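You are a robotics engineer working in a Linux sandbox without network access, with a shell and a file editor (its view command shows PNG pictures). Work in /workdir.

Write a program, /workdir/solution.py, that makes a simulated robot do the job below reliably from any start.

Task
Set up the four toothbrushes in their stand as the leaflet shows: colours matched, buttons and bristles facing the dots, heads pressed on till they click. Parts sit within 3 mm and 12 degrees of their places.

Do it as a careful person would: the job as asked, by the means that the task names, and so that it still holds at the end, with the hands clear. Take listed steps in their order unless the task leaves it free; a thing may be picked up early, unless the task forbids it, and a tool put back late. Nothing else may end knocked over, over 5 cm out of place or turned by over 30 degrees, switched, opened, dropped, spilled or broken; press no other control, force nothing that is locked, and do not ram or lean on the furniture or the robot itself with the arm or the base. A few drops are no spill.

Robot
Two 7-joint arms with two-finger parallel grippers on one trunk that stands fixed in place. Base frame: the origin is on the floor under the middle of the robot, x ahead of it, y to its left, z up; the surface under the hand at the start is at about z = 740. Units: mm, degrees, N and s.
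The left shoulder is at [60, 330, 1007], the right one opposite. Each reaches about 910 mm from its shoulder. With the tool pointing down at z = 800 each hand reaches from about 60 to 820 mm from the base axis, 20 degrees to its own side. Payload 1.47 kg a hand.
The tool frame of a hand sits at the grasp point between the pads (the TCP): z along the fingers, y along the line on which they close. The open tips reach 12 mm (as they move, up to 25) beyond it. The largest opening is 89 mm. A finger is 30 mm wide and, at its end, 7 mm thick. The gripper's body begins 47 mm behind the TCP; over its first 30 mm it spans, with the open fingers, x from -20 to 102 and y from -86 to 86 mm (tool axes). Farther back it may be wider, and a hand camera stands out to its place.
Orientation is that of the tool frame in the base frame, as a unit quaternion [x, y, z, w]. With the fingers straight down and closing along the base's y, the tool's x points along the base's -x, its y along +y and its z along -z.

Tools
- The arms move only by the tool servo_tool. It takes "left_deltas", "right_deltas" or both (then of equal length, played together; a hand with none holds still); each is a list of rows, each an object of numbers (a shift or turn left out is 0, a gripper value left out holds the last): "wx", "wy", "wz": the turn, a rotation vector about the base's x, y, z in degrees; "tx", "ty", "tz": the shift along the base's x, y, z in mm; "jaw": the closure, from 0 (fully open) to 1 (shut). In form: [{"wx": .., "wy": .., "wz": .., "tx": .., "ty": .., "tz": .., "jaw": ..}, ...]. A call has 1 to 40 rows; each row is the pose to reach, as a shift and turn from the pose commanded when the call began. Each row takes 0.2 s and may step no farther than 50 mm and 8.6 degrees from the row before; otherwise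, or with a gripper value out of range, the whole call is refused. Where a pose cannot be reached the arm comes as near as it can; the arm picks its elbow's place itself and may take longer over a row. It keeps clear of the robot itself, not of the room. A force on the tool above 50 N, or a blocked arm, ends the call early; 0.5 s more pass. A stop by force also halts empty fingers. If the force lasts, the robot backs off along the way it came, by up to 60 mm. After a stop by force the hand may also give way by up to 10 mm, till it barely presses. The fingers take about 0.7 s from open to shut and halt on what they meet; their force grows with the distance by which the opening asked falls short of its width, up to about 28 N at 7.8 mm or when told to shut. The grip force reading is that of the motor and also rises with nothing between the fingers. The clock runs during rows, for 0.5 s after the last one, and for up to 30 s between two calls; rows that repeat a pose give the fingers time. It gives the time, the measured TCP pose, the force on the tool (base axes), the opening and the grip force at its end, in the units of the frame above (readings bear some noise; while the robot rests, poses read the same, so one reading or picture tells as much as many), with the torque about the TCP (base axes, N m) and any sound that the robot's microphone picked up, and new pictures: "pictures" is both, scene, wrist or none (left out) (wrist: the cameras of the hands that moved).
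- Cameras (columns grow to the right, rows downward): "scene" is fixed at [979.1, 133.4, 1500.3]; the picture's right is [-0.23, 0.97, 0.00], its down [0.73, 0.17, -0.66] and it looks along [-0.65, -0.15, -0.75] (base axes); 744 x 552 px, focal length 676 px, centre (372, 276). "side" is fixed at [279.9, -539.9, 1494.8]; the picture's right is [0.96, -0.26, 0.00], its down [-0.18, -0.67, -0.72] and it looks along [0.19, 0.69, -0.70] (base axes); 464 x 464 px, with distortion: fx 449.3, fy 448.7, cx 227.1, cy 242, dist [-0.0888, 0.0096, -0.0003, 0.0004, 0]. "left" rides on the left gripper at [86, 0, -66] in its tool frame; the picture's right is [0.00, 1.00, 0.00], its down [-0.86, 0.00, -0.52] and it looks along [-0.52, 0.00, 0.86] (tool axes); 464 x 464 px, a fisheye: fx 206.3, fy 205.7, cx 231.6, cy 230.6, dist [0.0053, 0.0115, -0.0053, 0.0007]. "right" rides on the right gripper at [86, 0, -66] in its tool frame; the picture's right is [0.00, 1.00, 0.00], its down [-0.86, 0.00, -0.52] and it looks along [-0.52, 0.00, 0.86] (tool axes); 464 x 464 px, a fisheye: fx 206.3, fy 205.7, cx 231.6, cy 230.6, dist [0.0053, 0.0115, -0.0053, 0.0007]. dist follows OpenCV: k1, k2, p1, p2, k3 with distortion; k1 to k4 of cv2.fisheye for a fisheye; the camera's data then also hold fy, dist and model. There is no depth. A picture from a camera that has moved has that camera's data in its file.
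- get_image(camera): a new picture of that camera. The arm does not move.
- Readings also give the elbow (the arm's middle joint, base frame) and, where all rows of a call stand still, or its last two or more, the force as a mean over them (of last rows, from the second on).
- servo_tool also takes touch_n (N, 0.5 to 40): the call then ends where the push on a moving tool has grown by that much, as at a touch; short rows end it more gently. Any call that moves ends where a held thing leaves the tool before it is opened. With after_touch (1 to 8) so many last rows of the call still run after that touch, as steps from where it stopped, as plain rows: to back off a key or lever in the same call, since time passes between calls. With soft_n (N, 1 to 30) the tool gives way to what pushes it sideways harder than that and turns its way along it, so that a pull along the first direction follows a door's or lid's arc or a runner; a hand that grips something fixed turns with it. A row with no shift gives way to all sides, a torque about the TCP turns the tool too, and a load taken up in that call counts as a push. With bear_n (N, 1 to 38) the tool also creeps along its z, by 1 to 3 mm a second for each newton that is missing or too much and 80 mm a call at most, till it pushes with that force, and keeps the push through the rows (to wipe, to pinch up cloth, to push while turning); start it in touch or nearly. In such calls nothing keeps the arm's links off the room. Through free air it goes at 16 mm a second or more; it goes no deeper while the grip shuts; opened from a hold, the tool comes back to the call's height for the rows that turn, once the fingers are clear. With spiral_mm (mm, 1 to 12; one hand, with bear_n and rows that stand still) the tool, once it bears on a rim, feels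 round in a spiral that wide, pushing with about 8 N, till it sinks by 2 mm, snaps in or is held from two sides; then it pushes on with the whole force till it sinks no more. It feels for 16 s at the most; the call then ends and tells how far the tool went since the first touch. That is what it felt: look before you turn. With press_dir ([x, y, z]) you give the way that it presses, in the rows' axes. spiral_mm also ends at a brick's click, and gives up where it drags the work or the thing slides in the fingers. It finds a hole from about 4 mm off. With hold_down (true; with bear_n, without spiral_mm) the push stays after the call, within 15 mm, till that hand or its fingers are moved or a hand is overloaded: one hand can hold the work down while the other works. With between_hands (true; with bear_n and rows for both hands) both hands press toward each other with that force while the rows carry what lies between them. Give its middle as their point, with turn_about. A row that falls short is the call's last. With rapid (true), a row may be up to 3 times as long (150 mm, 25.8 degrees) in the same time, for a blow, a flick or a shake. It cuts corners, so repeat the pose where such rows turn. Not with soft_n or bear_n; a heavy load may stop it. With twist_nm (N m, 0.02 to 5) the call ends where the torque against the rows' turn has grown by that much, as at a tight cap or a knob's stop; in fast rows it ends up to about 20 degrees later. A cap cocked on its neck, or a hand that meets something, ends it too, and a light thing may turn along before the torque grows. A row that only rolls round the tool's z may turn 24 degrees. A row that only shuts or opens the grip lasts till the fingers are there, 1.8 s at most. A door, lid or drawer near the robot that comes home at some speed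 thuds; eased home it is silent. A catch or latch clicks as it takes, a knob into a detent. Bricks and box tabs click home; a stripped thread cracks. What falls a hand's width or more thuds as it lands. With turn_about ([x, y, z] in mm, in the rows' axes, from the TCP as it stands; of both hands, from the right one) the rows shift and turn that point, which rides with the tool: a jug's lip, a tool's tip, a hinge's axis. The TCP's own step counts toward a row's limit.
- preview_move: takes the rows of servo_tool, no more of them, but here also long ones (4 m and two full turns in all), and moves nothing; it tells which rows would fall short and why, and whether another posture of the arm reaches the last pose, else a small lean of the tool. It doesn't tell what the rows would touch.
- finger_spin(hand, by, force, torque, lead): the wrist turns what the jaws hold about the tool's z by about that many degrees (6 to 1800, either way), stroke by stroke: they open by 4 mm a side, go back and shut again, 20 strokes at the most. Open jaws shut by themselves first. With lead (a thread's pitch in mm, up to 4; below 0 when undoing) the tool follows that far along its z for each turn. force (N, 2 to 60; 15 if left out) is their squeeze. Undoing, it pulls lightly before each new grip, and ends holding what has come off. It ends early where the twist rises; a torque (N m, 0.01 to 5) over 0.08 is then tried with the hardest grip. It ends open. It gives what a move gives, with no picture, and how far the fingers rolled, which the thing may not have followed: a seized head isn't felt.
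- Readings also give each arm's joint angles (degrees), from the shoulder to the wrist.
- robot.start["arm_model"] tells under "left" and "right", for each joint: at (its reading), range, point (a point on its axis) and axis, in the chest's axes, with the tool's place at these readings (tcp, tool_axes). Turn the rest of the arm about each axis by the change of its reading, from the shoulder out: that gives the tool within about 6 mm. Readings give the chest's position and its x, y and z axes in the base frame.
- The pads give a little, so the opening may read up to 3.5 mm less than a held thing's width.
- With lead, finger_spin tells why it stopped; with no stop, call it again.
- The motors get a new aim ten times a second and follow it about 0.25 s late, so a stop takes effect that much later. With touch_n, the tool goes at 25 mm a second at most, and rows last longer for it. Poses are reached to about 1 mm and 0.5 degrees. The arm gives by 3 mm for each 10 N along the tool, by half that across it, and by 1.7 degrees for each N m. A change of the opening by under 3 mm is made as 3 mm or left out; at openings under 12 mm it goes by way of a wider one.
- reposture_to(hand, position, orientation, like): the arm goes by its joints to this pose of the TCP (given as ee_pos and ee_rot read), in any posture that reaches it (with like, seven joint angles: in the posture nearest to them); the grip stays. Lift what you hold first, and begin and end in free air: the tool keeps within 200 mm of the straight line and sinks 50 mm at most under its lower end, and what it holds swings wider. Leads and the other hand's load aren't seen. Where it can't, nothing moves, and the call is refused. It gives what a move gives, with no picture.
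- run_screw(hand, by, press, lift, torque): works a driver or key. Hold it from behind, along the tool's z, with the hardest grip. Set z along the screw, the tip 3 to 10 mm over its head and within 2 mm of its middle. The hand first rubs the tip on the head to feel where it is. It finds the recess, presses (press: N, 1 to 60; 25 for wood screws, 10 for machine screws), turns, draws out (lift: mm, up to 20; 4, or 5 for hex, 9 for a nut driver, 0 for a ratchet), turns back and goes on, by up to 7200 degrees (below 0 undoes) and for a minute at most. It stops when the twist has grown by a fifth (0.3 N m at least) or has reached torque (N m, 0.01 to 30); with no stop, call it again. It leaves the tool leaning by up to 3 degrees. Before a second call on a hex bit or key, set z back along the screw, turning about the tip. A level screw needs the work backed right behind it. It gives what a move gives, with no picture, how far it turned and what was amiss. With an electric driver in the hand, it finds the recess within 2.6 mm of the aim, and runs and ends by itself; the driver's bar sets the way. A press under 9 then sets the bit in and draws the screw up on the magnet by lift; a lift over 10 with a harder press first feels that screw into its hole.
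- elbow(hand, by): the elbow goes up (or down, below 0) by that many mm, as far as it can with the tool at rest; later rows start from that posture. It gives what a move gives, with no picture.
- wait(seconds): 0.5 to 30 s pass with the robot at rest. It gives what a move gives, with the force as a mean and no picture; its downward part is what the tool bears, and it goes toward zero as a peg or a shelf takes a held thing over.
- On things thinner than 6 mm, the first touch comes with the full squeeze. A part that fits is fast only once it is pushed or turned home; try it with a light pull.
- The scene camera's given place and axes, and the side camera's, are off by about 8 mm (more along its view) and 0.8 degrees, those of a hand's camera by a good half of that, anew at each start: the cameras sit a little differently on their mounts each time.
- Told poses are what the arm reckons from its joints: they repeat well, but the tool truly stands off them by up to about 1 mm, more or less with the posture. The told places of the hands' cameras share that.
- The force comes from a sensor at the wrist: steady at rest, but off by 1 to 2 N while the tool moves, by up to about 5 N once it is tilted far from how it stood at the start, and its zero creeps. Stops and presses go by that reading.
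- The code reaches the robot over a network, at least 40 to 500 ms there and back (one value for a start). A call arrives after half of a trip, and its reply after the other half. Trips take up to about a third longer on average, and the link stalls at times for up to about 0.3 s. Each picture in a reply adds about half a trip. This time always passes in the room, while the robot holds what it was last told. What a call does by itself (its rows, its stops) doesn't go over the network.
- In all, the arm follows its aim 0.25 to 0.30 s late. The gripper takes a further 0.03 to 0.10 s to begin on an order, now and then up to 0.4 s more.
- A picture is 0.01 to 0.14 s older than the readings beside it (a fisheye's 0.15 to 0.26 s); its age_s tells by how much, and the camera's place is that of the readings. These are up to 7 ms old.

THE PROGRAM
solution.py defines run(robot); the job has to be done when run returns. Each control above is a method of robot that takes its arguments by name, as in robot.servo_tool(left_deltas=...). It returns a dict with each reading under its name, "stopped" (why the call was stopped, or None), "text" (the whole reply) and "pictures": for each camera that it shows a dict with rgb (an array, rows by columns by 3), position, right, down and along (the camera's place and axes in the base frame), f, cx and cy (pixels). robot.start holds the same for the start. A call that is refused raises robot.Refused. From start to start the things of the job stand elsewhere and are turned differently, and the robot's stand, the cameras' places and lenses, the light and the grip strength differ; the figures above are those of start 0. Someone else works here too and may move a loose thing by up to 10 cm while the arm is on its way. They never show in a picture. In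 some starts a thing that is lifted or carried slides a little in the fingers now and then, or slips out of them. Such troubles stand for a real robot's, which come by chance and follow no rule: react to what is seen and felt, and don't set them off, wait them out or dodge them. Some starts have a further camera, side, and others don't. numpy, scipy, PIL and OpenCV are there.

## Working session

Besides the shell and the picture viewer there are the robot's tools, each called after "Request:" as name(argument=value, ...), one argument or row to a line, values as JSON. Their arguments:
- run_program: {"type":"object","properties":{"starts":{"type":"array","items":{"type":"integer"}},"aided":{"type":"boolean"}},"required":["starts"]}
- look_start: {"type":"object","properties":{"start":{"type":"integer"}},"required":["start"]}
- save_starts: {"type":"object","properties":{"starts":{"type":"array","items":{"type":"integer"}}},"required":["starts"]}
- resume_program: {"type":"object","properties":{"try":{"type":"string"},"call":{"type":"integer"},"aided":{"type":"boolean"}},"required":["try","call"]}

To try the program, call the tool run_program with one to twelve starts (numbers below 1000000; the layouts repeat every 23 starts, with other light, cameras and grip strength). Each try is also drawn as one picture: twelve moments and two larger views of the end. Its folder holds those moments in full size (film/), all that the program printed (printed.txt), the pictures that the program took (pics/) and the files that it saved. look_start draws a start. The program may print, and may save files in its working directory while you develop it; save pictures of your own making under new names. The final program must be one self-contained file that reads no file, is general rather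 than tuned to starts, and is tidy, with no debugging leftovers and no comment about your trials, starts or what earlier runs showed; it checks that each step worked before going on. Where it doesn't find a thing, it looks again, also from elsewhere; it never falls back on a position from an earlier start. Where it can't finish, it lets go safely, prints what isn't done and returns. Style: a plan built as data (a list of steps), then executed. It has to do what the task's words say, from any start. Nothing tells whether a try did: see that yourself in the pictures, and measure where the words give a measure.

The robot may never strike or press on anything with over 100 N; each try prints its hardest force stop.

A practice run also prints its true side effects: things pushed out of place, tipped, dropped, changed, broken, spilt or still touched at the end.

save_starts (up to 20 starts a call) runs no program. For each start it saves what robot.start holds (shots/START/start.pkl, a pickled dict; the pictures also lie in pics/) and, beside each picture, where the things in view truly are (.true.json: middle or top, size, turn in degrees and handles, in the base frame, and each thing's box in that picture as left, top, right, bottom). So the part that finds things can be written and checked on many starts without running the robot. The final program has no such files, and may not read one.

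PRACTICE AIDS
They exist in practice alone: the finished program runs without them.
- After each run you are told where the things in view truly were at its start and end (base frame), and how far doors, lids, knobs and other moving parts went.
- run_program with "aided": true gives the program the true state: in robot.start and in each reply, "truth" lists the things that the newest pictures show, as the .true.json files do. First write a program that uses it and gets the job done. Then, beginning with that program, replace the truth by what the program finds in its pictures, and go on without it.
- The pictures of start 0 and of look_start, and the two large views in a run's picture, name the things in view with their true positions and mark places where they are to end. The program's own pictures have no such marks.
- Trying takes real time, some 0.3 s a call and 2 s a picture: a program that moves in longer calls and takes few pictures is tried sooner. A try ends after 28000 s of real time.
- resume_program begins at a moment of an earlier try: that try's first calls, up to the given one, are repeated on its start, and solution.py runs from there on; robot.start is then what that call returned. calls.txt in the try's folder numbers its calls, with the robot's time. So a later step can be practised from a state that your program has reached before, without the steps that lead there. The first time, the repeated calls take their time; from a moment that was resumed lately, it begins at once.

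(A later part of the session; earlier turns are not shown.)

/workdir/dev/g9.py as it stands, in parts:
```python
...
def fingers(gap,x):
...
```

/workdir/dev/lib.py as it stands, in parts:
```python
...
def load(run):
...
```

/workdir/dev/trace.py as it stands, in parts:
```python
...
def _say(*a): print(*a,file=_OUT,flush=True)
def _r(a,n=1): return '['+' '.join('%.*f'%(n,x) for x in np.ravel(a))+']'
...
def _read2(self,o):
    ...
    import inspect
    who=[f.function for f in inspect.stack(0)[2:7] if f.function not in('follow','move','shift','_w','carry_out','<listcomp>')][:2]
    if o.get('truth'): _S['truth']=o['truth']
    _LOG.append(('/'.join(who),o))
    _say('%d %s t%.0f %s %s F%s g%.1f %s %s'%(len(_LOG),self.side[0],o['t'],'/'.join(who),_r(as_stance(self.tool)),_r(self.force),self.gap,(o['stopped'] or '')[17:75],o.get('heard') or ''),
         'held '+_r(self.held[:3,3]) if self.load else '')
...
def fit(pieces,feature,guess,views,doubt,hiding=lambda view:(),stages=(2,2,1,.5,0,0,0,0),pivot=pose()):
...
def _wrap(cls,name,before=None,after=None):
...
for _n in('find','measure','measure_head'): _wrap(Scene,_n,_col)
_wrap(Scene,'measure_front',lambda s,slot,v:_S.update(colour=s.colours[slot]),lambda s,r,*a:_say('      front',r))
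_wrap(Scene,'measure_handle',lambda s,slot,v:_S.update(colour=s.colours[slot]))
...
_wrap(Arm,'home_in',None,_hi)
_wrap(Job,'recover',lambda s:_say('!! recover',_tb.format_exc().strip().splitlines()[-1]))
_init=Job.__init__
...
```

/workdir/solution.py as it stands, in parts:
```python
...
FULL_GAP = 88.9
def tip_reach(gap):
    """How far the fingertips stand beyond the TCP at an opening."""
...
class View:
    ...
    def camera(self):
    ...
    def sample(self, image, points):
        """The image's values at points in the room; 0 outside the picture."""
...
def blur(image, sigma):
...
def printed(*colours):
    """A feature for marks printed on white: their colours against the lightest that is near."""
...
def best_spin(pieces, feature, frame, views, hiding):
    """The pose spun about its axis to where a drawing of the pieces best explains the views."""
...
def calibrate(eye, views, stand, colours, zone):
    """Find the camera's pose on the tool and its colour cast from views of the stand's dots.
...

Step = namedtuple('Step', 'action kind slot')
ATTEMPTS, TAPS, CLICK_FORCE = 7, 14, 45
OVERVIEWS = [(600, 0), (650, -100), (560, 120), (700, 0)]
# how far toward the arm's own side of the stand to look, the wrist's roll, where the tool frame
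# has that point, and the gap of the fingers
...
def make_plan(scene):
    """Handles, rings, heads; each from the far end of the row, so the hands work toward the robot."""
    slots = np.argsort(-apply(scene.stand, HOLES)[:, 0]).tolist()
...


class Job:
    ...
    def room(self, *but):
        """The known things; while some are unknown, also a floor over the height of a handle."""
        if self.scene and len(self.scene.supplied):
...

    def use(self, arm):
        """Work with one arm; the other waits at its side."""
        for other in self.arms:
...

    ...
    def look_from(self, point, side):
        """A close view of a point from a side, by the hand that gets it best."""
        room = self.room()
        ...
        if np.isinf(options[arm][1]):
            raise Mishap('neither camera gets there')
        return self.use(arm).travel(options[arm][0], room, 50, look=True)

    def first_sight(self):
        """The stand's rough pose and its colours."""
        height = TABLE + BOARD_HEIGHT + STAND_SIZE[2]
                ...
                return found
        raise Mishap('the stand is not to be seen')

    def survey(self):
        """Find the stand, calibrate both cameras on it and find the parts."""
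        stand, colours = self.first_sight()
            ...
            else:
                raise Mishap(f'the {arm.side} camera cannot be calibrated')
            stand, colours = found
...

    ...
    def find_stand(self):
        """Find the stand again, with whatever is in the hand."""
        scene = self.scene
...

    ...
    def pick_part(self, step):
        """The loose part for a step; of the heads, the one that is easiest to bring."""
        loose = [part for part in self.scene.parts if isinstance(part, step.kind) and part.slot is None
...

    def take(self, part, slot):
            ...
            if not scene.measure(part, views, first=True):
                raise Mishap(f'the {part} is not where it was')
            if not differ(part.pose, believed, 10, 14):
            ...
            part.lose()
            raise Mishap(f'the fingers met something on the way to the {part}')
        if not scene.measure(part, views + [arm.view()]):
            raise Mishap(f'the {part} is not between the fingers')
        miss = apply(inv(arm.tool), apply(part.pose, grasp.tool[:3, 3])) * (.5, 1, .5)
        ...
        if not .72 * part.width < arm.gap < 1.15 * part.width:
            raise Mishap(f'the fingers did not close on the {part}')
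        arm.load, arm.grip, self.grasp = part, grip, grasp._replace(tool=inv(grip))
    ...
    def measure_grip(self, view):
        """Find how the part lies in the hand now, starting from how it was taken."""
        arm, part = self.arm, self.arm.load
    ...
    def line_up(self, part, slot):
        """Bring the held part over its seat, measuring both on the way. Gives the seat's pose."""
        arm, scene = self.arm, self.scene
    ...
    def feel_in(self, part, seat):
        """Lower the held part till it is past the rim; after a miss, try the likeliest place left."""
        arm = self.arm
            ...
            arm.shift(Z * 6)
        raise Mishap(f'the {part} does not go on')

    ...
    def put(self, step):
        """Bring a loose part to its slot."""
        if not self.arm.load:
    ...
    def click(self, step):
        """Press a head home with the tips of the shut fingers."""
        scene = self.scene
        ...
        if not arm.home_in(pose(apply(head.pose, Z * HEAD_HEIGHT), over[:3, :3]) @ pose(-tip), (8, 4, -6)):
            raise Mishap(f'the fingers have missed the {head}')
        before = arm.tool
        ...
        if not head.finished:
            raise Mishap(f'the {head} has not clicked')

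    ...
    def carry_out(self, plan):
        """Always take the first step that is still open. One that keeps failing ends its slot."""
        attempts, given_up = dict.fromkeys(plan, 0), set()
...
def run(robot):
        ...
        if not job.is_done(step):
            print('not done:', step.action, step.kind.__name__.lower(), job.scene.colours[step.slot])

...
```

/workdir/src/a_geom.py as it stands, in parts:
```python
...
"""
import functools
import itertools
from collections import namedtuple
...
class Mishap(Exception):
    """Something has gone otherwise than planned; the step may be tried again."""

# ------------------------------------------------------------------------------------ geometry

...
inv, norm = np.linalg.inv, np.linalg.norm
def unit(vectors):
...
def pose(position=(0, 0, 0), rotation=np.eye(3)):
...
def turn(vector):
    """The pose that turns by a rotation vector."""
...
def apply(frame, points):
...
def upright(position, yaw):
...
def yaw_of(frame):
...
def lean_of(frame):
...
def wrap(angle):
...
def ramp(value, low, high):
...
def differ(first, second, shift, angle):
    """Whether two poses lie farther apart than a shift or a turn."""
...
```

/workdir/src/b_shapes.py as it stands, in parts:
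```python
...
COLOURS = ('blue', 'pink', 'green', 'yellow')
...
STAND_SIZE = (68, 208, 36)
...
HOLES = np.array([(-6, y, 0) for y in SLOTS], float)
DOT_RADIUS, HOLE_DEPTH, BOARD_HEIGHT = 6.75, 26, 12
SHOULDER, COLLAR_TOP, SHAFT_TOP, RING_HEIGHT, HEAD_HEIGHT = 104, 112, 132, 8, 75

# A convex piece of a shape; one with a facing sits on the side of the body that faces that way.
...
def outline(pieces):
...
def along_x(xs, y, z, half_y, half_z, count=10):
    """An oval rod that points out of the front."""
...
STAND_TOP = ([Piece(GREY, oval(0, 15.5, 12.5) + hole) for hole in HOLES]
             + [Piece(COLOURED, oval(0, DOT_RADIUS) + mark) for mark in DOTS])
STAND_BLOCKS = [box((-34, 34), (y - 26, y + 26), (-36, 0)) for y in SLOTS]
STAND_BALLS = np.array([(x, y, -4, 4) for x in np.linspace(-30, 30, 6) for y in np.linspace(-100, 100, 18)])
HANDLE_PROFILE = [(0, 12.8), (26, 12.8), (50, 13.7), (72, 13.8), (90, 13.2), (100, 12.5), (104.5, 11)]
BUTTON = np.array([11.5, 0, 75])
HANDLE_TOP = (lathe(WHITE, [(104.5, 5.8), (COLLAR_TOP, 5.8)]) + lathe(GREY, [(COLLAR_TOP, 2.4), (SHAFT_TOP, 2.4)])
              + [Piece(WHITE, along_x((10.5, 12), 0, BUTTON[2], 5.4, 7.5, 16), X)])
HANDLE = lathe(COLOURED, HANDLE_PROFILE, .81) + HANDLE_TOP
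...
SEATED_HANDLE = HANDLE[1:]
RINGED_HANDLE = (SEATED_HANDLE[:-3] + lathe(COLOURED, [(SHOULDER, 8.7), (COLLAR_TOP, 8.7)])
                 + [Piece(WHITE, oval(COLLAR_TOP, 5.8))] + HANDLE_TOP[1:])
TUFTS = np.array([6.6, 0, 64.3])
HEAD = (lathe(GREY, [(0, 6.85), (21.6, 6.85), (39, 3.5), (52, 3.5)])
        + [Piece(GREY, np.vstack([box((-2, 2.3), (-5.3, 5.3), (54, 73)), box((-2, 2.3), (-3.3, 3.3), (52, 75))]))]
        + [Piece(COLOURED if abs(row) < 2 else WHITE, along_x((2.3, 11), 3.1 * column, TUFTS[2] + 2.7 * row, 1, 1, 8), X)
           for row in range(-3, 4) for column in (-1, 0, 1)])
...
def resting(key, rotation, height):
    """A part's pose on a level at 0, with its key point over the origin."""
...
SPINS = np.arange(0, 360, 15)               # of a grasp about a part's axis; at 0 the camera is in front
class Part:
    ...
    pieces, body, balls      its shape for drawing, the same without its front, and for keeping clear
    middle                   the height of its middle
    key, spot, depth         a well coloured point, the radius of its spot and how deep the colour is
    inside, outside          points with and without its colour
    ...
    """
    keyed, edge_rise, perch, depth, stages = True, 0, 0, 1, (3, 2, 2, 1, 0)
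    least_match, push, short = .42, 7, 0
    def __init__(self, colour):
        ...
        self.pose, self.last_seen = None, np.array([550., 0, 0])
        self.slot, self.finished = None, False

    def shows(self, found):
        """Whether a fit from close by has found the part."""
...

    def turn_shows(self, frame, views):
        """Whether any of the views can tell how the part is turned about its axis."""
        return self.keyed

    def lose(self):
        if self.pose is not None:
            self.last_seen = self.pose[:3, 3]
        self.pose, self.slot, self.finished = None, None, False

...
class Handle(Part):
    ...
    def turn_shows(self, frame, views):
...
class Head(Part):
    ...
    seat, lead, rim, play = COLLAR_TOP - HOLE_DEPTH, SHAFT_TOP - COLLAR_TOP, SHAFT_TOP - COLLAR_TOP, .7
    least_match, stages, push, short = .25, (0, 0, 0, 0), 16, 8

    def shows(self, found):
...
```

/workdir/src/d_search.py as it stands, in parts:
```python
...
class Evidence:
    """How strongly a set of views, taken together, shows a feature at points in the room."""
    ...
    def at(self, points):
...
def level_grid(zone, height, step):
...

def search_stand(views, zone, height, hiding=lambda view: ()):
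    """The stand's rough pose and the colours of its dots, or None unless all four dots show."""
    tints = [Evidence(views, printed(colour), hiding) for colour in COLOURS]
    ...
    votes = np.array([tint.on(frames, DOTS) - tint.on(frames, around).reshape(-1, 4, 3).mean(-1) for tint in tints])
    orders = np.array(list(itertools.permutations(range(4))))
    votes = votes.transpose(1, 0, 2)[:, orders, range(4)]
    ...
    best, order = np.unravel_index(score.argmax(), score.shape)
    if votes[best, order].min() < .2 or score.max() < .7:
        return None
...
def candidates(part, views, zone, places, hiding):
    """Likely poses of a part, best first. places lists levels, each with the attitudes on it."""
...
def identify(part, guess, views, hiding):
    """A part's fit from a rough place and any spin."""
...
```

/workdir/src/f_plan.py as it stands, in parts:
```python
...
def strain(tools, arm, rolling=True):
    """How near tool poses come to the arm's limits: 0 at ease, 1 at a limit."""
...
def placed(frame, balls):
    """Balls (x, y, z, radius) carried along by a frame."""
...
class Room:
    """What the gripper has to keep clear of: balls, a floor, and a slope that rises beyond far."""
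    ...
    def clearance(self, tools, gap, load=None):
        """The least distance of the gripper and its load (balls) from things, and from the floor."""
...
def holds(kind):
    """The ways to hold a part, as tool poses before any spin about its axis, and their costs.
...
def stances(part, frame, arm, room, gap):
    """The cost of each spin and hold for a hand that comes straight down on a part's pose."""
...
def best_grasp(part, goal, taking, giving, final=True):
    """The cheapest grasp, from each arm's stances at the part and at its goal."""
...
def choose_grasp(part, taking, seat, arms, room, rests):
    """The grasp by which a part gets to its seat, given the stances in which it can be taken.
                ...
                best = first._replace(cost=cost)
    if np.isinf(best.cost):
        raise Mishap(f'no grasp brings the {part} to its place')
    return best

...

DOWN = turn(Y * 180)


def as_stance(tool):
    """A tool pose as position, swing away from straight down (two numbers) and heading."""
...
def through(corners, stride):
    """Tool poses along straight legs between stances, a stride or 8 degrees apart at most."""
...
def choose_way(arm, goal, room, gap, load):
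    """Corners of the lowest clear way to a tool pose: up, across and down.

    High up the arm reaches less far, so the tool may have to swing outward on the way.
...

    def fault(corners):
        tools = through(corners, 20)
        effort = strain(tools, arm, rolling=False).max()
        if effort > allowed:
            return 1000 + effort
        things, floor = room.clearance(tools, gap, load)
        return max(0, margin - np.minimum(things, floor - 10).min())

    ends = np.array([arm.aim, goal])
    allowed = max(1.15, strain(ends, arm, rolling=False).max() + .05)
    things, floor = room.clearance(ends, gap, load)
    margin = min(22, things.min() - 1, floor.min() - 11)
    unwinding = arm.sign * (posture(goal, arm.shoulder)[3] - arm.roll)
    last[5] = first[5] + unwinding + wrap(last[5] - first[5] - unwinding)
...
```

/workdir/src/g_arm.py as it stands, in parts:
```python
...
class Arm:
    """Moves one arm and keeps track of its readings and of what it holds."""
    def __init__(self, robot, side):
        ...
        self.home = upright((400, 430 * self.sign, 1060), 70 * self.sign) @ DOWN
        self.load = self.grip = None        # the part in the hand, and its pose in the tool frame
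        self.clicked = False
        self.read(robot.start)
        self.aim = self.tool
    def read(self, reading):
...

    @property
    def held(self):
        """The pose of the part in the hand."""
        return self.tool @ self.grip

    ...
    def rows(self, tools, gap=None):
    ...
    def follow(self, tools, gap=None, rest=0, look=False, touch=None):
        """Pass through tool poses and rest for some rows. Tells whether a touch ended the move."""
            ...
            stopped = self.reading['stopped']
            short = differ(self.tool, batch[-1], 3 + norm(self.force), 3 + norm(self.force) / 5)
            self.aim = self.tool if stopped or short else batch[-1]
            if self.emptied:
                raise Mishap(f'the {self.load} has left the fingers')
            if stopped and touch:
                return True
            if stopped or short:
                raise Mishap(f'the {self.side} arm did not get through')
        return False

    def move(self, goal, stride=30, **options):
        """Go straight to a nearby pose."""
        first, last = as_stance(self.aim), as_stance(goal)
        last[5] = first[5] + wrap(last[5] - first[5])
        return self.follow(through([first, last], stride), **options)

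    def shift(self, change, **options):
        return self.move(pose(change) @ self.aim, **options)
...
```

```bash
cd /workdir && cp -r src /workdir/src_v2 && python3 - <<'E'
import re
def sub(f,a,b,n=1):
    s=open(f).read(); assert s.count(a)>=1,(f,a); open(f,'w').write(s.replace(a,b) if n==0 else s.replace(a,b,n))
sub('src/a_geom.py','''# ------------------------------------------------------------------------------------ geometry''','''class Slip(Mishap):
    """A part has left the fingers, or they have caught it again somewhere else."""


# ------------------------------------------------------------------------------------ geometry''')
sub('src/a_geom.py','import functools\n','import contextlib\nimport functools\n')
b='src/b_shapes.py'
sub(b,"BUTTON = np.array([11.5, 0, 75])","BUTTON = np.array([12.5, 0, 75])")
sub(b,"along_x((10.5, 12), 0,","along_x((11, BUTTON[0]), 0,")
sub(b,"DOT_RADIUS, HOLE_DEPTH, BOARD_HEIGHT = 6.75, 26, 12\n","DOT_RADIUS, HOLE_DEPTH, BOARD_HEIGHT = 6.75, 26, 12\nHOLE_PLAY = 13                              # how far a handle can turn either way in its oval hole\n")
sub(b,"""    middle                   the height of its middle
""","""    middle, front            the height of its middle, and the point that tells its front
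""")
sub(b,"""    keyed, edge_rise, perch, depth, stages = True, 0, 0, 1, (3, 2, 2, 1, 0)""","""    keyed, edge_rise, perch, depth, stages = True, 0, 0, 1, (3, 2, 2, 1, 0)""")
sub(b,"        self.slot, self.finished = None, False\n","        self.slot, self.done = None, set()\n")
sub(b,"""        \"\"\"Whether any of the views can tell how the part is turned about its axis.\"\"\"
        return self.keyed
""","""        \"\"\"Whether any of the views can tell how the part is turned about its axis.\"\"\"
        return self.keyed and any(self.fronts(unit(apply(inv(frame), view.camera[:3, 3]) - self.front))
                                  and view.sample(view.free(), apply(frame, [self.front])) > .9 for view in views)
""")
sub(b,"self.pose, self.slot, self.finished = None, None, False","self.pose, self.slot, self.done = None, None, set()")
sub(b,"""    def turn_shows(self, frame, views):
        return any(unit(apply(inv(frame), view.camera[:3, 3])[:2])[0] > .45 for view in views)
""","""    front = BUTTON

    def fronts(self, sight):
        return sight[0] > .35
""")
sub(b,"""    least_match, stages, push, short = .25, (0, 0, 0, 0), 16, 8
""","""    least_match, stages, push, short, front = .25, (0, 0, 0, 0), 16, 8, TUFTS

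    def fronts(self, sight):
        return sight[0] > -.25
""")
d='src/d_search.py'
sub(d,'''def search_stand(views, zone, height, hiding=lambda view: ()):
    """The stand's rough pose and the colours of its dots, or None unless all four dots show."""''','''def search_stand(views, zone, height, hiding=lambda view: (), colours=None):
    """The stand's rough pose and the colours of its dots, or None unless enough dots show.

    All four are needed to read the colours, three if those are known.
    """''')
sub(d,"orders = np.array(list(itertools.permutations(range(4))))","orders = np.array([[*map(COLOURS.index, colours)]] if colours else [*itertools.permutations(range(4))])")
sub(d,"if votes[best, order].min() < .2 or score.max() < .7:","if (votes[best, order] > .2).sum() < (3 if colours else 4) or score.max() < (.55 if colours else .7):")
f='src/f_plan.py'
sub(f,'''    def fault(corners):
        tools = through(corners, 20)
        effort = strain(tools, arm, rolling=False).max()
        if effort > allowed:
            return 1000 + effort
        things, floor = room.clearance(tools, gap, load)
        return max(0, margin - np.minimum(things, floor - 10).min())

    ends = np.array([arm.aim, goal])
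    allowed = max(1.15, strain(ends, arm, rolling=False).max() + .05)
    things, floor = room.clearance(ends, gap, load)
    margin = min(22, things.min() - 1, floor.min() - 11)
''','''    def spare(tools):
        things, floor = room.clearance(tools, gap, load)
        return np.minimum(things, floor - 10).min()

    def fault(corners):
        legs = [through(leg, 20) for leg in zip(corners, corners[1:])]
        effort = strain(np.vstack(legs), arm, rolling=False).max()
        if effort > allowed:
            return 1000 + effort
        return max(0, *(margin - spare(leg) for margin, leg in zip(margins, legs)))

    allowed = max(1.15, strain(np.array([arm.aim, goal]), arm, rolling=False).max() + .05)
    margins = min(MARGIN, spare(arm.aim[None]) - 1), MARGIN, min(MARGIN, spare(goal[None]) - 1)
''')
sub(f,"DOWN = turn(Y * 180)\n","DOWN = turn(Y * 180)\nMARGIN = 20                                 # kept free on the way across\n")
sub(f,'''    """Corners of the lowest clear way to a tool pose: up, across and down.
''','''    """Corners of the lowest clear way to a tool pose (up, across, down), after how far it lacks room.
''')
g='src/g_arm.py'
sub(g,"""        self.load = self.grip = None        # the part in the hand, and its pose in the tool frame
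""","""        self.load = self.grip = None        # the part in the hand, and its pose in the tool frame
        self.held_gap = 0                   # the gap at which it was taken
""")
sub(g,"""    @property
    def emptied(self):
        return self.load is not None and self.gap < .5 * self.load.width
""","""    @property
    def slipped(self):
        return self.load is not None and abs(self.gap - self.held_gap) > 2.2
""")
sub(g,"""            short = differ(self.tool, batch[-1], 3 + norm(self.force), 3 + norm(self.force) / 5)
            self.aim = self.tool if stopped or short else batch[-1]
            if self.emptied:
                raise Mishap(f'the {self.load} has left the fingers')
            if stopped and touch:
                return True
            if stopped or short:
                raise Mishap(f'the {self.side} arm did not get through')
        return False
""","""            short = differ(self.tool, batch[-1], 3 + norm(self.force), 3 + norm(self.force) / 5)
            self.aim = self.tool if stopped or short else batch[-1]
            self.check_grip()
            if stopped and touch and 'force' in stopped:
                return True
            if stopped or differ(self.aim, batch[-1], 8, 5):
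                raise Mishap(f'the {self.side} arm did not get through')
        return False

    def check_grip(self):
        \"\"\"Shut the fingers again if they have gone slack, and see that they still have the part.\"\"\"
        for _ in range(3):
            if self.load and (self.reading[self.side + '_gripper_force'] < 3 or 'left the tool' in self.reading['text']):
                self.read(self.robot.servo_tool(**{self.side + '_deltas': self.rows([self.aim] * 3, 0)}))
        if self.slipped:
            raise Slip(f'the {self.load} has slipped in the fingers')
""")
E
cat > src/h_scene.py <<'E'
# ----------------------------------------------------------------------------- what stands where

ZONE = ((280, 900), (-460, 460))            # the part of the table that is searched, in x and y
TABLE = 740                                 # its rough height


class Scene:
    """The stand and the parts, as last seen. A part in a hand, or a lost one, has no pose."""

    def __init__(self, stand, colours):
        self.stand, self.colours = stand, colours
        self.board = stand[2, 3] - STAND_SIZE[2]
        self.parts = [kind(colour) for kind in (Handle, Ring) for colour in colours] + [Head('teal') for _ in colours]
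        self.supplied = np.zeros((0, 4))    # balls for the pegs that the parts stood on
        self.far = 0                        # beyond this, the leaflet may stand

    def known(self, *but):
        return [part for part in self.parts if part.pose is not None and part not in but]

    def in_slot(self, slot, kind=Part):
        return [part for part in self.parts if part.slot == slot and isinstance(part, kind)]

    def room(self, *but):
        balls = np.vstack([placed(self.stand, STAND_BALLS)] + [placed(p.pose, p.balls) for p in self.known(*but)])
        self.far = max(self.far, balls[:, 0].max() + 35)
        return Room(balls, self.board, self.far)

    def seat(self, part, slot):
        """The pose in which a part belongs: in a hole, or on the handle that stands there."""
        seat = self.stand @ pose(HOLES[slot] + Z * part.seat)
        if not isinstance(part, Handle):
            seat[:3, 3] = apply(self.in_slot(slot, Handle)[0].pose, Z * (part.seat - Handle.seat))
        return seat

    def rests(self, part):
        """Free places on the board, amid the other things, where a part can be set down."""
        balls = np.vstack([self.room(part).balls, self.supplied])
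        grid = level_grid(ZONE, self.board, 15).reshape(-1, 3)
        border = cv2.convexHull(self.supplied[:, :2].astype(np.float32))
        grid = grid[[cv2.pointPolygonTest(border, tuple(point[:2]), True) > 0 for point in grid]]
        free = (norm(grid[:, None, :2] - balls[:, :2], axis=-1) - balls[:, 3]).min(1)
        rests = []
        for point in grid[np.argsort(-free)][:max(1, (free > 30).sum())]:
            if all(norm(point - rest[:3, 3]) > 70 for rest in rests):
                rests.append(upright(point, 180))
        return rests[:5]

    def hiding(self, point, *but, stand=True):
        """For each view, the bodies that may hide a point; with no point, all of them."""
        bodies = [apply(part.pose, outline(part.pieces)) for part in self.known(*but)]
        bodies += [apply(self.stand, block) for block in STAND_BLOCKS if stand]

        def nearer(view):
            eye = view.camera[:2, 3]
            reach = np.inf if point is None else norm(point[:2] - eye)
            return [body for body in bodies if norm(body.mean(0)[:2] - eye) < reach] + view.held
        return nearer

    def find(self, part, views, fallen):
        """Search the views for a part: as it is supplied, or wherever it may have come to lie."""
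        standing = [resting(part.key, pose(), 0)]
        places = [(self.board + part.perch, standing)]
        if fallen:
            places += [(level, attitudes) for level in (self.board, self.board - BOARD_HEIGHT)
                       for attitudes in (standing, part.lying)]
        hiding = self.hiding(None, part, stand=isinstance(part, Ring))
        for _, guess in candidates(part, views, ZONE, places, hiding)[:4]:
            found = identify(part, guess, views, self.hiding(guess[:3, 3], part))
            taken = any(norm(apply(found.pose, part.key) - apply(other.pose, other.key)) < 12 for other in self.known(part))
            if found.match > part.least_match and not taken:
                part.pose = found.pose
                return True
        return False

    def measure(self, part, views, first=False):
        """Refine a part's pose from close by. Tells whether it is there; if not, it counts as lost."""
        hiding = self.hiding(apply(part.pose, part.key), part, stand=part.pose[2, 3] < self.board + 9)
        pivot, guess = pose(Z * part.middle), part.pose
        doubt = np.array((2, 2, .7, 0, 0, 6) if lean_of(guess) < 45 else (1, 2, 3, 4, 2, 10))
        if first:
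            guess = fit(part.body, part.feature, guess, views, doubt * (2, 2, 0, 1, 1, 0), hiding, part.stages, pivot).pose
        doubt[5] *= part.turn_shows(guess, views)
        found = fit(part.pieces, part.feature, guess, views, doubt, hiding, (1.5, 1, .5, 0, 0, 0), pivot)
        if part.shows(found) and norm((found.pose - part.pose)[:3, 3]) < 10:
            part.pose = found.pose
        else:
            part.lose()
        return part.pose is not None

    def front_shows(self, part, view):
        """Whether the white of a handle's button, or the colour of a head's tufts, is where it should be."""
        front, below = Evidence([view], part.feature).at(apply(part.pose, [part.front, part.front - 28 * Z]))
        return part.turn_shows(part.pose, [view]) and abs(front - below) > .4

    def measure_front(self, part, view):
        """Refine a part's pose, finding anew how it is turned if need be. Tells whether its front shows."""
        if self.measure(part, [view], first=True) and not self.front_shows(part, view):
            part.pose = best_spin(part.pieces, part.feature, part.pose, [view], self.hiding(part.pose[:3, 3], part))
            self.measure(part, [view])
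        return part.pose is not None and self.front_shows(part, view)

    def measure_stand(self, views):
        """Refine the stand's pose from close by. Tells whether it is there."""
        found = fit(STAND_TOP, printed(*COLOURS), self.stand, views, (2, 2, .7, 0, 0, 1),
                    self.hiding(None, stand=False), (2, 1, .5, 0, 0, 0))
        there = found.match > .4 and not differ(found.pose, self.stand, 6, 3)
        if there:
            self.place_stand(found.pose)
        return there

    def place_stand(self, stand):
        for part in self.known():
            if part.slot is not None:
                part.pose = stand @ inv(self.stand) @ part.pose
        self.stand = stand

    def measure_handle(self, slot, views):
        """Refine the place of a handle in the stand. Tells whether it is there."""
        handle = self.in_slot(slot, Handle)[0]
        pieces = RINGED_HANDLE if self.in_slot(slot, Ring) else SEATED_HANDLE
        hiding = self.hiding(handle.pose[:3, 3], *self.in_slot(slot), stand=False)
        found = fit(pieces, handle.feature, handle.pose, views, (2, 2, .7, 0, 0, 0), hiding, (1.5, 1, .5, 0, 0, 0))
        there = handle.shows(found) and not differ(found.pose, self.seat(handle, slot), 7, 25)
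        if there:
            handle.pose = found.pose
        return there

    def ring_shows(self, ring, view):
        """Whether a ring's colour shows round the collar of its handle."""
        toward = unit((view.camera - ring.pose)[:3, 3] * (1, 1, 0))
        points = [ring.pose[:3, 3] + Z * RING_HEIGHT + apply(turn(Z * angle), 7.5 * toward) for angle in (-40, 0, 40)]
        return Evidence([view], ring.feature).at(np.array(points)).mean() > .5

    def measure_head(self, head, view):
        """Refine the pose of a head on its handle. Tells whether it is there."""
        hiding = self.hiding(head.pose[:3, 3], *self.in_slot(head.slot), stand=False)
        doubt = (1.5, 1.5, .7, .5, .5, 6 * head.turn_shows(head.pose, [view]))
        found = fit(HEAD, head.feature, head.pose, [view], doubt, hiding, (1, .5, 0, 0, 0, 0))
        there = head.shows(found) and not differ(found.pose, head.pose, 7, 30)
        if there:
            head.pose = found.pose
        return there

    def confirm(self, part, view):
        """Whether a view shows a part in its slot."""
        if isinstance(part, Handle):
            return self.measure_handle(part.slot, [view])
        return self.ring_shows(part, view) if isinstance(part, Ring) else self.measure_head(part, view)
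E
cat > src/i_job.py <<'E'
# --------------------------------------------------------------------------------------- the job

Step = namedtuple('Step', 'action kind slot')
ATTEMPTS, TAPS, CLICK_FORCE, ASKEW = 8, 10, 45, 6
OVERVIEWS = [(600, 0), (650, -100), (560, 120), (700, 0)]
# how far toward the arm's own side of the stand to look, the wrist's roll, where the tool frame
# has that point, and the gap of the fingers
SURVEY = [(0, 30, (-190, 0, 190), 89), (0, 60, (-20, -50, 165), 89), (0, 170, (50, -30, 160), 15),
          (0, 100, (20, 40, 170), 45), (170, 25, (-130, 0, 170), 89)]
SEARCH = [(40, (-60, 0, 200)), (40, (-40, 110, 200)), (130, (0, -60, 200))]


def make_plan(scene):
    """Handles, rings, heads; each from the far end of the row, so the hands work toward the robot."""
    slots = np.argsort(-apply(scene.stand, HOLES)[:, 0]).tolist()
    stages = [(Handle, ['put']), (Ring, ['put']), (Head, ['put', 'face', 'click'])]
    return [Step(action, kind, slot) for kind, actions in stages for slot in slots for action in actions]


class Job:
    def __init__(self, robot):
        self.robot, self.arms = robot, [Arm(robot, side) for side in ('left', 'right')]
        self.arm, self.scene = self.arms[0], None
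        self.grasp = self.origin = None     # how the part in the hand was taken, and from where

    # ---- looking round

    def room(self):
        """The known things; while some are unknown, also a floor over the height of a handle."""
        blind = TABLE + BOARD_HEIGHT + SHAFT_TOP
        if not self.scene:
            return Room(np.zeros((0, 4)), blind, 900)
        return self.scene.room()

    def use(self, arm):
        """Work with one arm; the other waits at its side."""
        for other in self.arms:
            if (other is not arm or other.twisted) and differ(other.aim, other.home, 5, 5):
                other.travel(other.home, self.room())
            if other.twisted:
                other.untwist()
        self.arm = arm or self.arm
        return arm

    def look_at(self, point, roll, offset, gap=None):
        arm, room = self.arm, self.room()
        return arm.travel(arm.vantage(np.array(point, float), roll, offset, room), room, gap, look=True)

    def look_from(self, point, side):
        """A close view of a point from a side, by the hand that gets it best."""
        room = self.room()
        options = {arm: arm.viewpoint(point, unit(side), room) for arm in self.arms}
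        arm = min(options, key=lambda arm: options[arm][1] + .7 * (arm is not self.arm))
        if np.isinf(options[arm][1]):
            raise Mishap('neither camera gets there')
        return self.use(arm).travel(options[arm][0], room, 50, look=True)

    def first_sight(self):
        """The stand's rough pose and its colours."""
        height = TABLE + BOARD_HEIGHT + STAND_SIZE[2]
        for arm, place in itertools.product(self.arms, OVERVIEWS):
            self.use(arm)
            found = search_stand([self.look_at((*place, height), 40, (0, 0, 270), FULL_GAP)], ZONE, height)
            if found:
                return found
        raise Mishap('the stand is not to be seen')

    def survey(self):
        """Find the stand, calibrate both cameras on it and find the parts."""
        stand, colours = self.first_sight()
        views = []
        for arm in self.arms:
            self.use(arm)
            for _ in range(3):
                own = [self.look_at(stand[:3, 3] + Y * aside * arm.sign, *vantage) for aside, *vantage in SURVEY]
                fitted = calibrate(arm.eye, own, stand, colours, ZONE)
                found = fitted is not None and search_stand(own, ZONE, fitted[2, 3])
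                if found:
                    break
                stand, colours = search_stand(own[-2:], ZONE, stand[2, 3]) or (stand, colours)
            else:
                raise Mishap(f'the {arm.side} camera cannot be calibrated')
            stand, colours = found
            views += own
        scene = self.scene = Scene(stand, colours)
        scene.measure_stand(own[1:4])
        for part in scene.parts:
            scene.find(part, views, fallen=False)
        scene.supplied = np.array([(*part.pose[:3, 3], 14) for part in scene.known()])

    def search(self, part):
        """Look for a part round where it was last, then all over the board, with either hand."""
        middle = self.scene.supplied[:, :3].mean(0)
        for point in [part.last_seen] + [middle + shift for shift in (0 * X, -170 * Y, 170 * Y, -150 * X)]:
            point = np.r_[point[:2], self.scene.board]
            self.use(min(self.arms, key=lambda arm: norm(point - arm.shoulder) - 90 * (arm is self.arm)))
            if self.scene.find(part, [self.look_at(point, *vantage, FULL_GAP) for vantage in SEARCH], fallen=True):
                return

    def find_stand(self):
        """Find the stand again, with whatever is in the hand."""
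        scene = self.scene
        views = []
        for vantage in SEARCH:
            views.append(self.look_at(scene.stand[:3, 3], *vantage))
            found = search_stand(views, ZONE, scene.stand[2, 3], lambda view: view.held, scene.colours)
            if found:
                scene.place_stand(found[0])
            if scene.measure_stand(views):
                return
        raise Mishap('the stand is not to be seen')

    def doubt_slot(self, slot):
        """After a surprise at a slot, find the stand again and forget what no longer shows there."""
        if self.arm.load:
            self.put_aside()
        self.find_stand()
        missing = False
        for part in self.scene.in_slot(slot):
            missing = missing or not self.scene.confirm(part, self.look_from(apply(part.pose, part.key), 2 * Z - X))
            if missing:
                part.lose()

    # ---- taking a part

    def choose(self, part, slot, taking=None):
        scene = self.scene
        room = scene.room(part, *scene.in_slot(slot))
        taking = taking or {arm: stances(part, part.pose, arm, room, part.opening) + (arm is not self.arm)
                            for arm in self.arms}
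        return choose_grasp(part, taking, scene.seat(part, slot), self.arms, room, lambda: scene.rests(part))

    def pick_part(self, step):
        """The loose part for a step; of the heads, the one that is easiest to bring."""
        loose = [part for part in self.scene.parts if isinstance(part, step.kind) and part.slot is None
                 and (step.kind is Head or part.colour == self.scene.colours[step.slot])]
        for part in loose:
            if part.pose is None:
                self.search(part)
        seen = [part for part in loose if part.pose is not None]
        if not seen:
            raise Mishap(f'the {loose[0]} is not to be seen')
        return min(seen, key=lambda part: self.choose(part, step.slot).cost) if len(seen) > 1 else seen[0]

    def read_front(self, part):
        """Look at a standing part from its front, to know well how it is turned."""
        for _ in range(2):
            view = self.look_from(apply(part.pose, part.front), part.pose[:3, 0] + .7 * Z)
            if self.scene.measure_front(part, view):
                return
            if part.pose is None:
                raise Mishap(f'the {part} is not where it was')

    def close_on(self, part, grasp):
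        """Come down on a part, measuring it on the way, and shut the fingers on it."""
        scene, arm = self.scene, self.use(grasp.arm)
        views = [arm.travel(pose(Z * part.rise) @ part.pose @ grasp.tool, self.room(), part.opening, look=True)]
        if not scene.measure(part, views, first=True):
            raise Mishap(f'the {part} is not where it was')
        arm.move(pose(Z * (part.rise - 8)) @ part.pose @ grasp.tool)
        if arm.move(part.pose @ grasp.tool, stride=5, touch=6, rest=2, look=True):
            part.lose()
            raise Mishap(f'the fingers met something on the way to the {part}')
        if not scene.measure(part, views + [arm.view()]):
            raise Mishap(f'the {part} is not between the fingers')
        miss = apply(inv(arm.tool), apply(part.pose, grasp.tool[:3, 3])) * (.5, 1, .5)
        if norm(miss) > .6:
            arm.shift(arm.tool[:3, :3] @ miss)
        arm.follow([arm.aim], gap=0, rest=2)
        grip = inv(arm.tool) @ part.pose
        grip[1, 3] -= apply(grip, Z * part.edges[0])[1]
        self.origin = part.pose
        part.lose()
        if not .72 * part.width < arm.gap < 1.15 * part.width:
            raise Mishap(f'the fingers did not close on the {part}')
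        arm.load, arm.grip, arm.held_gap, self.grasp = part, grip, arm.gap, grasp._replace(tool=inv(grip))

    def take(self, part, slot):
        if part.keyed and lean_of(part.pose) < 45:
            self.read_front(part)
        grasp = self.choose(part, slot)
        if np.isinf(grasp.cost):
            part.lose()
            raise Mishap(f'no grasp brings the {part} to its place')
        self.close_on(part, grasp)
        self.arm.shift(Z * (part.lead + 10), stride=15)

    # ---- putting it in its place

    def measure_grip(self, view):
        """Find how the part lies in the hand now, starting from how it was taken."""
        arm, part = self.arm, self.arm.load
        pivot = turn(Z * SPINS[self.grasp.spin]) @ pose(Z * (part.edges[0] + 5))
        found = fit(part.pieces, part.feature, view.tool @ inv(self.grasp.tool), [view], part.play_in_hand,
                    stages=(1.5, .7, .4, 0, 0, 0), pivot=pivot)
        arm.grip = inv(view.tool) @ found.pose
        view.held = [apply(found.pose, outline(part.pieces))]

    def line_up(self, part, slot):
        """Bring the held part over its seat, measuring both on the way. Gives the seat's pose."""
        arm, scene = self.arm, self.scene
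        spin = turn(Z * wrap(yaw_of(self.grasp.goal) - yaw_of(scene.stand)))
        views = []
        for height in (32, 10):
            over = pose(Z * (part.lead + height)) @ scene.seat(part, slot) @ spin @ inv(arm.grip)
            if views:
                arm.move(over, stride=12, rest=2, look=True)
            else:
                arm.travel(over, self.room(), look=True)
            views.append(arm.view())
            self.measure_grip(views[-1])
            if not (scene.measure_stand(views) if isinstance(part, Handle) else scene.measure_handle(slot, views)):
                before = scene.stand
                arm.shift(Z * 20)
                self.find_stand()
                if not differ(scene.stand, before, 4, 2):
                    self.doubt_slot(slot)
                raise Mishap(f'the seat of the {part} is not where it was')
        return scene.seat(part, slot) @ spin

    def feel_in(self, part, seat):
        """Lower the held part till it is past the rim; after a miss, try the likeliest place left."""
        arm = self.arm
        offsets = level_grid(((-4, 4.1), (-4, 4.1)), 0, .2)
        sight = unit((arm.tool @ arm.eye.mount - seat)[:3, 3] * (1, 1, 0))
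        chance = (1 + (offsets @ sight / 1.2) ** 2 + (offsets @ np.cross(Z, sight) / .7) ** 2) ** -2.5
        for _ in range(TAPS):
            best = offsets.reshape(-1, 3)[blur(chance, part.play / .4).argmax()]
            arm.home_in(pose(best) @ seat @ inv(arm.grip), (part.rim + 5, part.rim + 2.5, -3))
            landed = (arm.held - seat)[:3, 3]
            if landed[2] < part.rim - 3.5:
                if landed[2] > part.short + 2:
                    arm.press(part.push, landed[2] - (part.short or -3))
                if (arm.held - seat)[2, 3] < part.short + 4.5:
                    return True
            chance = chance * (.03 + ramp(norm(offsets - landed * (1, 1, 0), axis=-1) / part.play, .7, 1.3))
            arm.shift(Z * (part.rim + 6 - landed[2]))
        return False

    def let_go(self):
        """Open the fingers a little and draw them off upward."""
        arm, part = self.arm, self.arm.load
        part.pose, arm.load = upright(arm.held[:3, 3], yaw_of(arm.held)), None
        arm.follow([arm.aim], gap=arm.held_gap + part.release - part.width, rest=1)
        arm.shift(Z * part.rise, stride=20, rest=2, look=True)
        return arm.view()

    def set_down(self, rest):
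        """Lower the held part onto a place till it stands."""
        arm = self.arm
        if differ(arm.held, pose(Z * (arm.held - rest)[2, 3]) @ rest, 5, 10):
            arm.travel(pose(Z * 30) @ rest @ inv(arm.grip), self.room())
        with contextlib.suppress(Slip):
            arm.move(pose(Z * -30) @ rest @ inv(arm.grip), stride=3, touch=2)
        arm.grip = inv(arm.tool) @ rest
        self.let_go()

    def as_held(self):
        """Stances in which only the present grasp is possible."""
        cost = np.full((len(SPINS), len(holds(type(self.arm.load))[1])), np.inf)
        cost[self.grasp.spin, self.grasp.hold] = 0
        return {self.arm: cost}

    def put_aside(self):
        """Stand the held part on a free place on the board."""
        arm, part, room = self.arm, self.arm.load, self.scene.room()
        rests = [rest @ turn(Z * spin) for rest in self.scene.rests(part) for spin in (0, 45, -45, 90, -90, 180)]
        grasps = [best_grasp(part, rest, self.as_held(), {arm: stances(part, rest, arm, room, part.opening)})
                  for rest in rests]
        self.set_down(min(grasps, key=lambda grasp: grasp.cost).goal)

    def give(self, slot):
        arm, part, scene = self.arm, self.arm.load, self.scene
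        grasp = self.choose(part, slot, self.as_held())
        if np.isinf(grasp.cost):
            return self.put_aside()
        self.grasp = grasp._replace(tool=self.grasp.tool)
        if not grasp.final:
            return self.set_down(grasp.goal)
        seat = self.line_up(part, slot)
        arm.clicked = False
        if not self.feel_in(part, seat):
            arm.shift(Z * (part.lead - part.rim + 10))
            self.put_aside()
            raise Mishap(f'the {part} does not go on')
        view = self.let_go()
        part.slot, part.done = slot, {'put', 'face', 'click'} if arm.clicked else {'put'}
        if not scene.confirm(part, view):
            self.doubt_slot(slot)

    # ---- the steps

    def put(self, step):
        """Bring a loose part to its slot."""
        if not self.arm.load:
            self.take(self.pick_part(step), step.slot)
        self.give(step.slot)

    def face(self, step):
        """See that a head's bristles face the dots; if not, twist it on its shaft.

        The handle turns along until its hole stops it, so the twist goes that much too far and back.
        """
        scene = self.scene
        head = scene.in_slot(step.slot, Head)[0]
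        if not scene.measure_head(head, self.look_from(apply(head.pose, TUFTS), head.pose[:3, 0] + 1.5 * Z)):
            return self.doubt_slot(step.slot)
        askew = wrap(yaw_of(head.pose) - yaw_of(scene.stand))
        if abs(askew) < ASKEW:
            return head.done.add('face')
        spins = [-askew - HOLE_PLAY * np.sign(askew), -askew]
        room = scene.room(*scene.in_slot(step.slot))
        ends = [{arm: stances(head, head.pose @ turn(Z * spin), arm, room, head.opening) for arm in self.arms}
                for spin in (0, spins[0])]
        grasp = best_grasp(head, head.pose, *ends)
        if np.isinf(grasp.cost):
            raise Mishap(f'no grasp turns the {head}')
        self.close_on(head, grasp)
        start = self.arm.aim @ self.arm.grip
        for spin in spins:
            self.arm.move(start @ turn(Z * spin) @ inv(self.arm.grip), rest=1)
        self.let_go()
        head.slot, head.done = step.slot, {'put'}

    def click(self, step):
        """Press a head home with the tips of the shut fingers."""
        scene = self.scene
        head = scene.in_slot(step.slot, Head)[0]
        tip, options = Z * tip_reach(0), []
        for arm in self.arms:
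            tools, cost = arm.aimed_at(apply(head.pose, Z * (HEAD_HEIGHT + 15)), [tip], head.pose[:3, 0], range(0, 25, 3))
            cost += 40 * (1 + tools[:, 2, 2]) + 1.5 * (arm is not self.arm)
            options.append((cost.min(), arm, tools[cost.argmin()]))
        _, arm, over = min(options, key=lambda option: option[0])
        if not scene.measure_head(head, self.use(arm).travel(over, self.room(), head.opening, look=True)):
            return self.doubt_slot(step.slot)
        arm.follow([arm.aim], gap=0, rest=1)
        arm.clicked = False
        if not arm.home_in(pose(apply(head.pose, Z * HEAD_HEIGHT), over[:3, :3]) @ pose(-tip), (8, 4, -6)):
            raise Mishap(f'the fingers have missed the {head}')
        before = arm.tool
        arm.press(CLICK_FORCE, head.rim)
        head.pose = pose(Z * (arm.tool - before)[2, 3]) @ head.pose
        arm.shift(Z * 18, stride=9)
        arm.follow([arm.aim], gap=head.opening, rest=3, look=True)
        there = scene.measure_head(head, arm.view())
        if not there or not (arm.clicked or (head.pose - scene.seat(head, step.slot))[2, 3] < 1.5):
            raise Mishap(f'the {head} has not clicked')
        head.done.add('click')

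    def is_done(self, step):
        return any(step.action in part.done for part in self.scene.in_slot(step.slot, step.kind))

    def recover(self):
        """After a mishap, free the hand of a part that has slipped and lift it clear."""
        arm, part = self.arm, self.arm.load
        if arm.slipped and arm.gap > 2.5:
            over_origin = norm((arm.held - self.origin)[:2, 3]) < 5
            arm.held_gap, arm.grip = arm.gap, arm.grip @ pose(-Z * (part.lead + 10))
            self.set_down(self.origin) if over_origin else self.put_aside()
        elif arm.slipped:
            part.last_seen, arm.load = arm.held[:3, 3], None
        if not arm.load and arm.gap < 30:
            arm.follow([arm.aim], gap=36)
        if self.room().clearance(arm.tool[None], arm.gap)[0][0] < 25 or arm.tool[2, 3] < self.scene.board + 100:
            arm.shift(Z * 60, stride=15)

    def attempt(self, action, *details):
        """Do something, and recover if it goes wrong."""
        for _ in range(3):
            try:
                return action(*details)
            except (Mishap, self.robot.Refused) as mishap:
                print(mishap)
                action, details = self.recover, ()

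    def carry_out(self, plan):
        """Always take the first step that is still open. One that keeps failing ends its slot."""
        attempts, given_up = dict.fromkeys(plan, 0), set()
        while step := next((step for step in plan if step.slot not in given_up and not self.is_done(step)), None):
            attempts[step] += 1
            if attempts[step] <= ATTEMPTS:
                self.attempt(getattr(self, step.action), step)
                continue
            given_up.add(step.slot)
            if self.arm.load:
                self.attempt(self.put_aside)
            if self.arm.load:
                return


def run(robot):
    job = Job(robot)
    job.survey()
    plan = make_plan(job.scene)
    job.carry_out(plan)
    job.use(None)
    for step in plan:
        if not job.is_done(step):
            print('not done:', step.action, step.kind.__name__.lower(), job.scene.colours[step.slot])
E
python3 - <<'E'
def sub(f,a,b,n=1):
    s=open(f).read(); assert s.count(a)>=1,(f,a); open(f,'w').write(s.replace(a,b,n))
sub('/workdir/src/f_plan.py','''    if np.isinf(best.cost):
        raise Mishap(f'no grasp brings the {part} to its place')
''','')
t='/workdir/dev/trace.py'
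sub(t,"_wrap(Scene,'measure_front',lambda s,slot,v:_S.update(colour=s.colours[slot]),lambda s,r,*a:_say('      front',r))","_wrap(Scene,'measure_front',None,lambda s,r,*a:_say('      front',r))")
sub(t,"_wrap(Job,'recover',lambda s:_say('!! recover',_tb.format_exc().strip().splitlines()[-1]))","""_print=print
def print(*a,**k):
    if isinstance(a[0],Exception): _say('!! recover',*a); _print(len(_LOG),*a)
    else: _print(*a,**k)
for _n in('doubt_slot','put_aside','search','find_stand'): _wrap(Job,_n,(lambda n:lambda s,*a:(_say('!!',n,*a),_print(len(_LOG),n,*a)))(_n))
_wrap(Job,'face',lambda s,st:_say('== face',st.slot))
def _cw(arm,*a,_old=choose_way):
    r=_old(arm,*a)
    if r[0]>5: _say('!! tight way %.0f'%r[0])
    return r
choose_way=_cw""")
sub(t,"F%s g%.1f %s %s'%(len(_LOG),self.side[0],o['t'],'/'.join(who),_r(as_stance(self.tool)),_r(self.force),self.gap,","F%s g%.1f/%.0f %s %s'%(len(_LOG),self.side[0],o['t'],'/'.join(who),_r(as_stance(self.tool)),_r(self.force),self.gap,o[self.side+'_gripper_force'],")
sub(t,"'_w','carry_out',","'_w','carry_out','attempt',")
E
python3 dev/build.py dev/trace.py && python3 -c "import solution" && python3 -m pyflakes solution.py 2>/dev/null | head; cat dev/h8.py | head -60
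```

```text
# offline: grasp choice + viewpoints for all layouts, from the true places
exec(open('dev/lib.py').read())
sys.path.insert(0,'dev'); from layouts import layout
class Rb: pass
def world(s):
    r=Rb(); r.start=pickle.load(open(f'shots/{s}/start.pkl','rb')); job=Job(r); L=layout(s)
    sc=job.scene=Scene(tpose([t for t in L if 'stand' in t['name']][0],788),list(COLOURS))
    for t in L:
        for w,K in(('handle',Handle),('ring',Ring),('head',Head)):
            if w in t['name']:
                p=[p for p in sc.parts if type(p) is K and p.pose is None and (K is Head or p.colour==t['name'].split()[0])][0]; p.pose=tpose(t)
    sc.supplied=np.array([(*p.pose[:3,3],14) for p in sc.known()]); return job
if __name__=='__main__':
  for s in map(int,sys.argv[1:]) if sys.argv[1:] else range(23):
    job=world(s); sc=job.scene; out=f'{s}:'
    for st in make_plan(sc):
        if st.action=='put':
            p=job.pick_part(st); g=job.choose(p,st.slot); job.arm=g.arm
            out+=f" {g.arm.side[0]}{SPINS[g.spin]}/{180-lean_of(g.tool):.0f}"+('' if g.final else 'RELAY')+(f'!{g.cost:.0f}' if g.cost>12 else '')
            p.pose=sc.seat(p,st.slot); p.slot=st.slot
        elif st.action=='check':
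            pt=apply(p.pose,BUTTON); side=unit(sc.stand[:3,0]+.7*Z); o=[(*a.viewpoint(pt,side,job.room()),a) for a in job.arms]; T,c,a=min(o,key=lambda x:x[1])
            cam=apply(inv(p.pose),(T@a.eye.mount)[:3,3]); out+=f"[{np.degrees(np.arctan2(cam[1],cam[0])):.0f}]"
    print(out)
```

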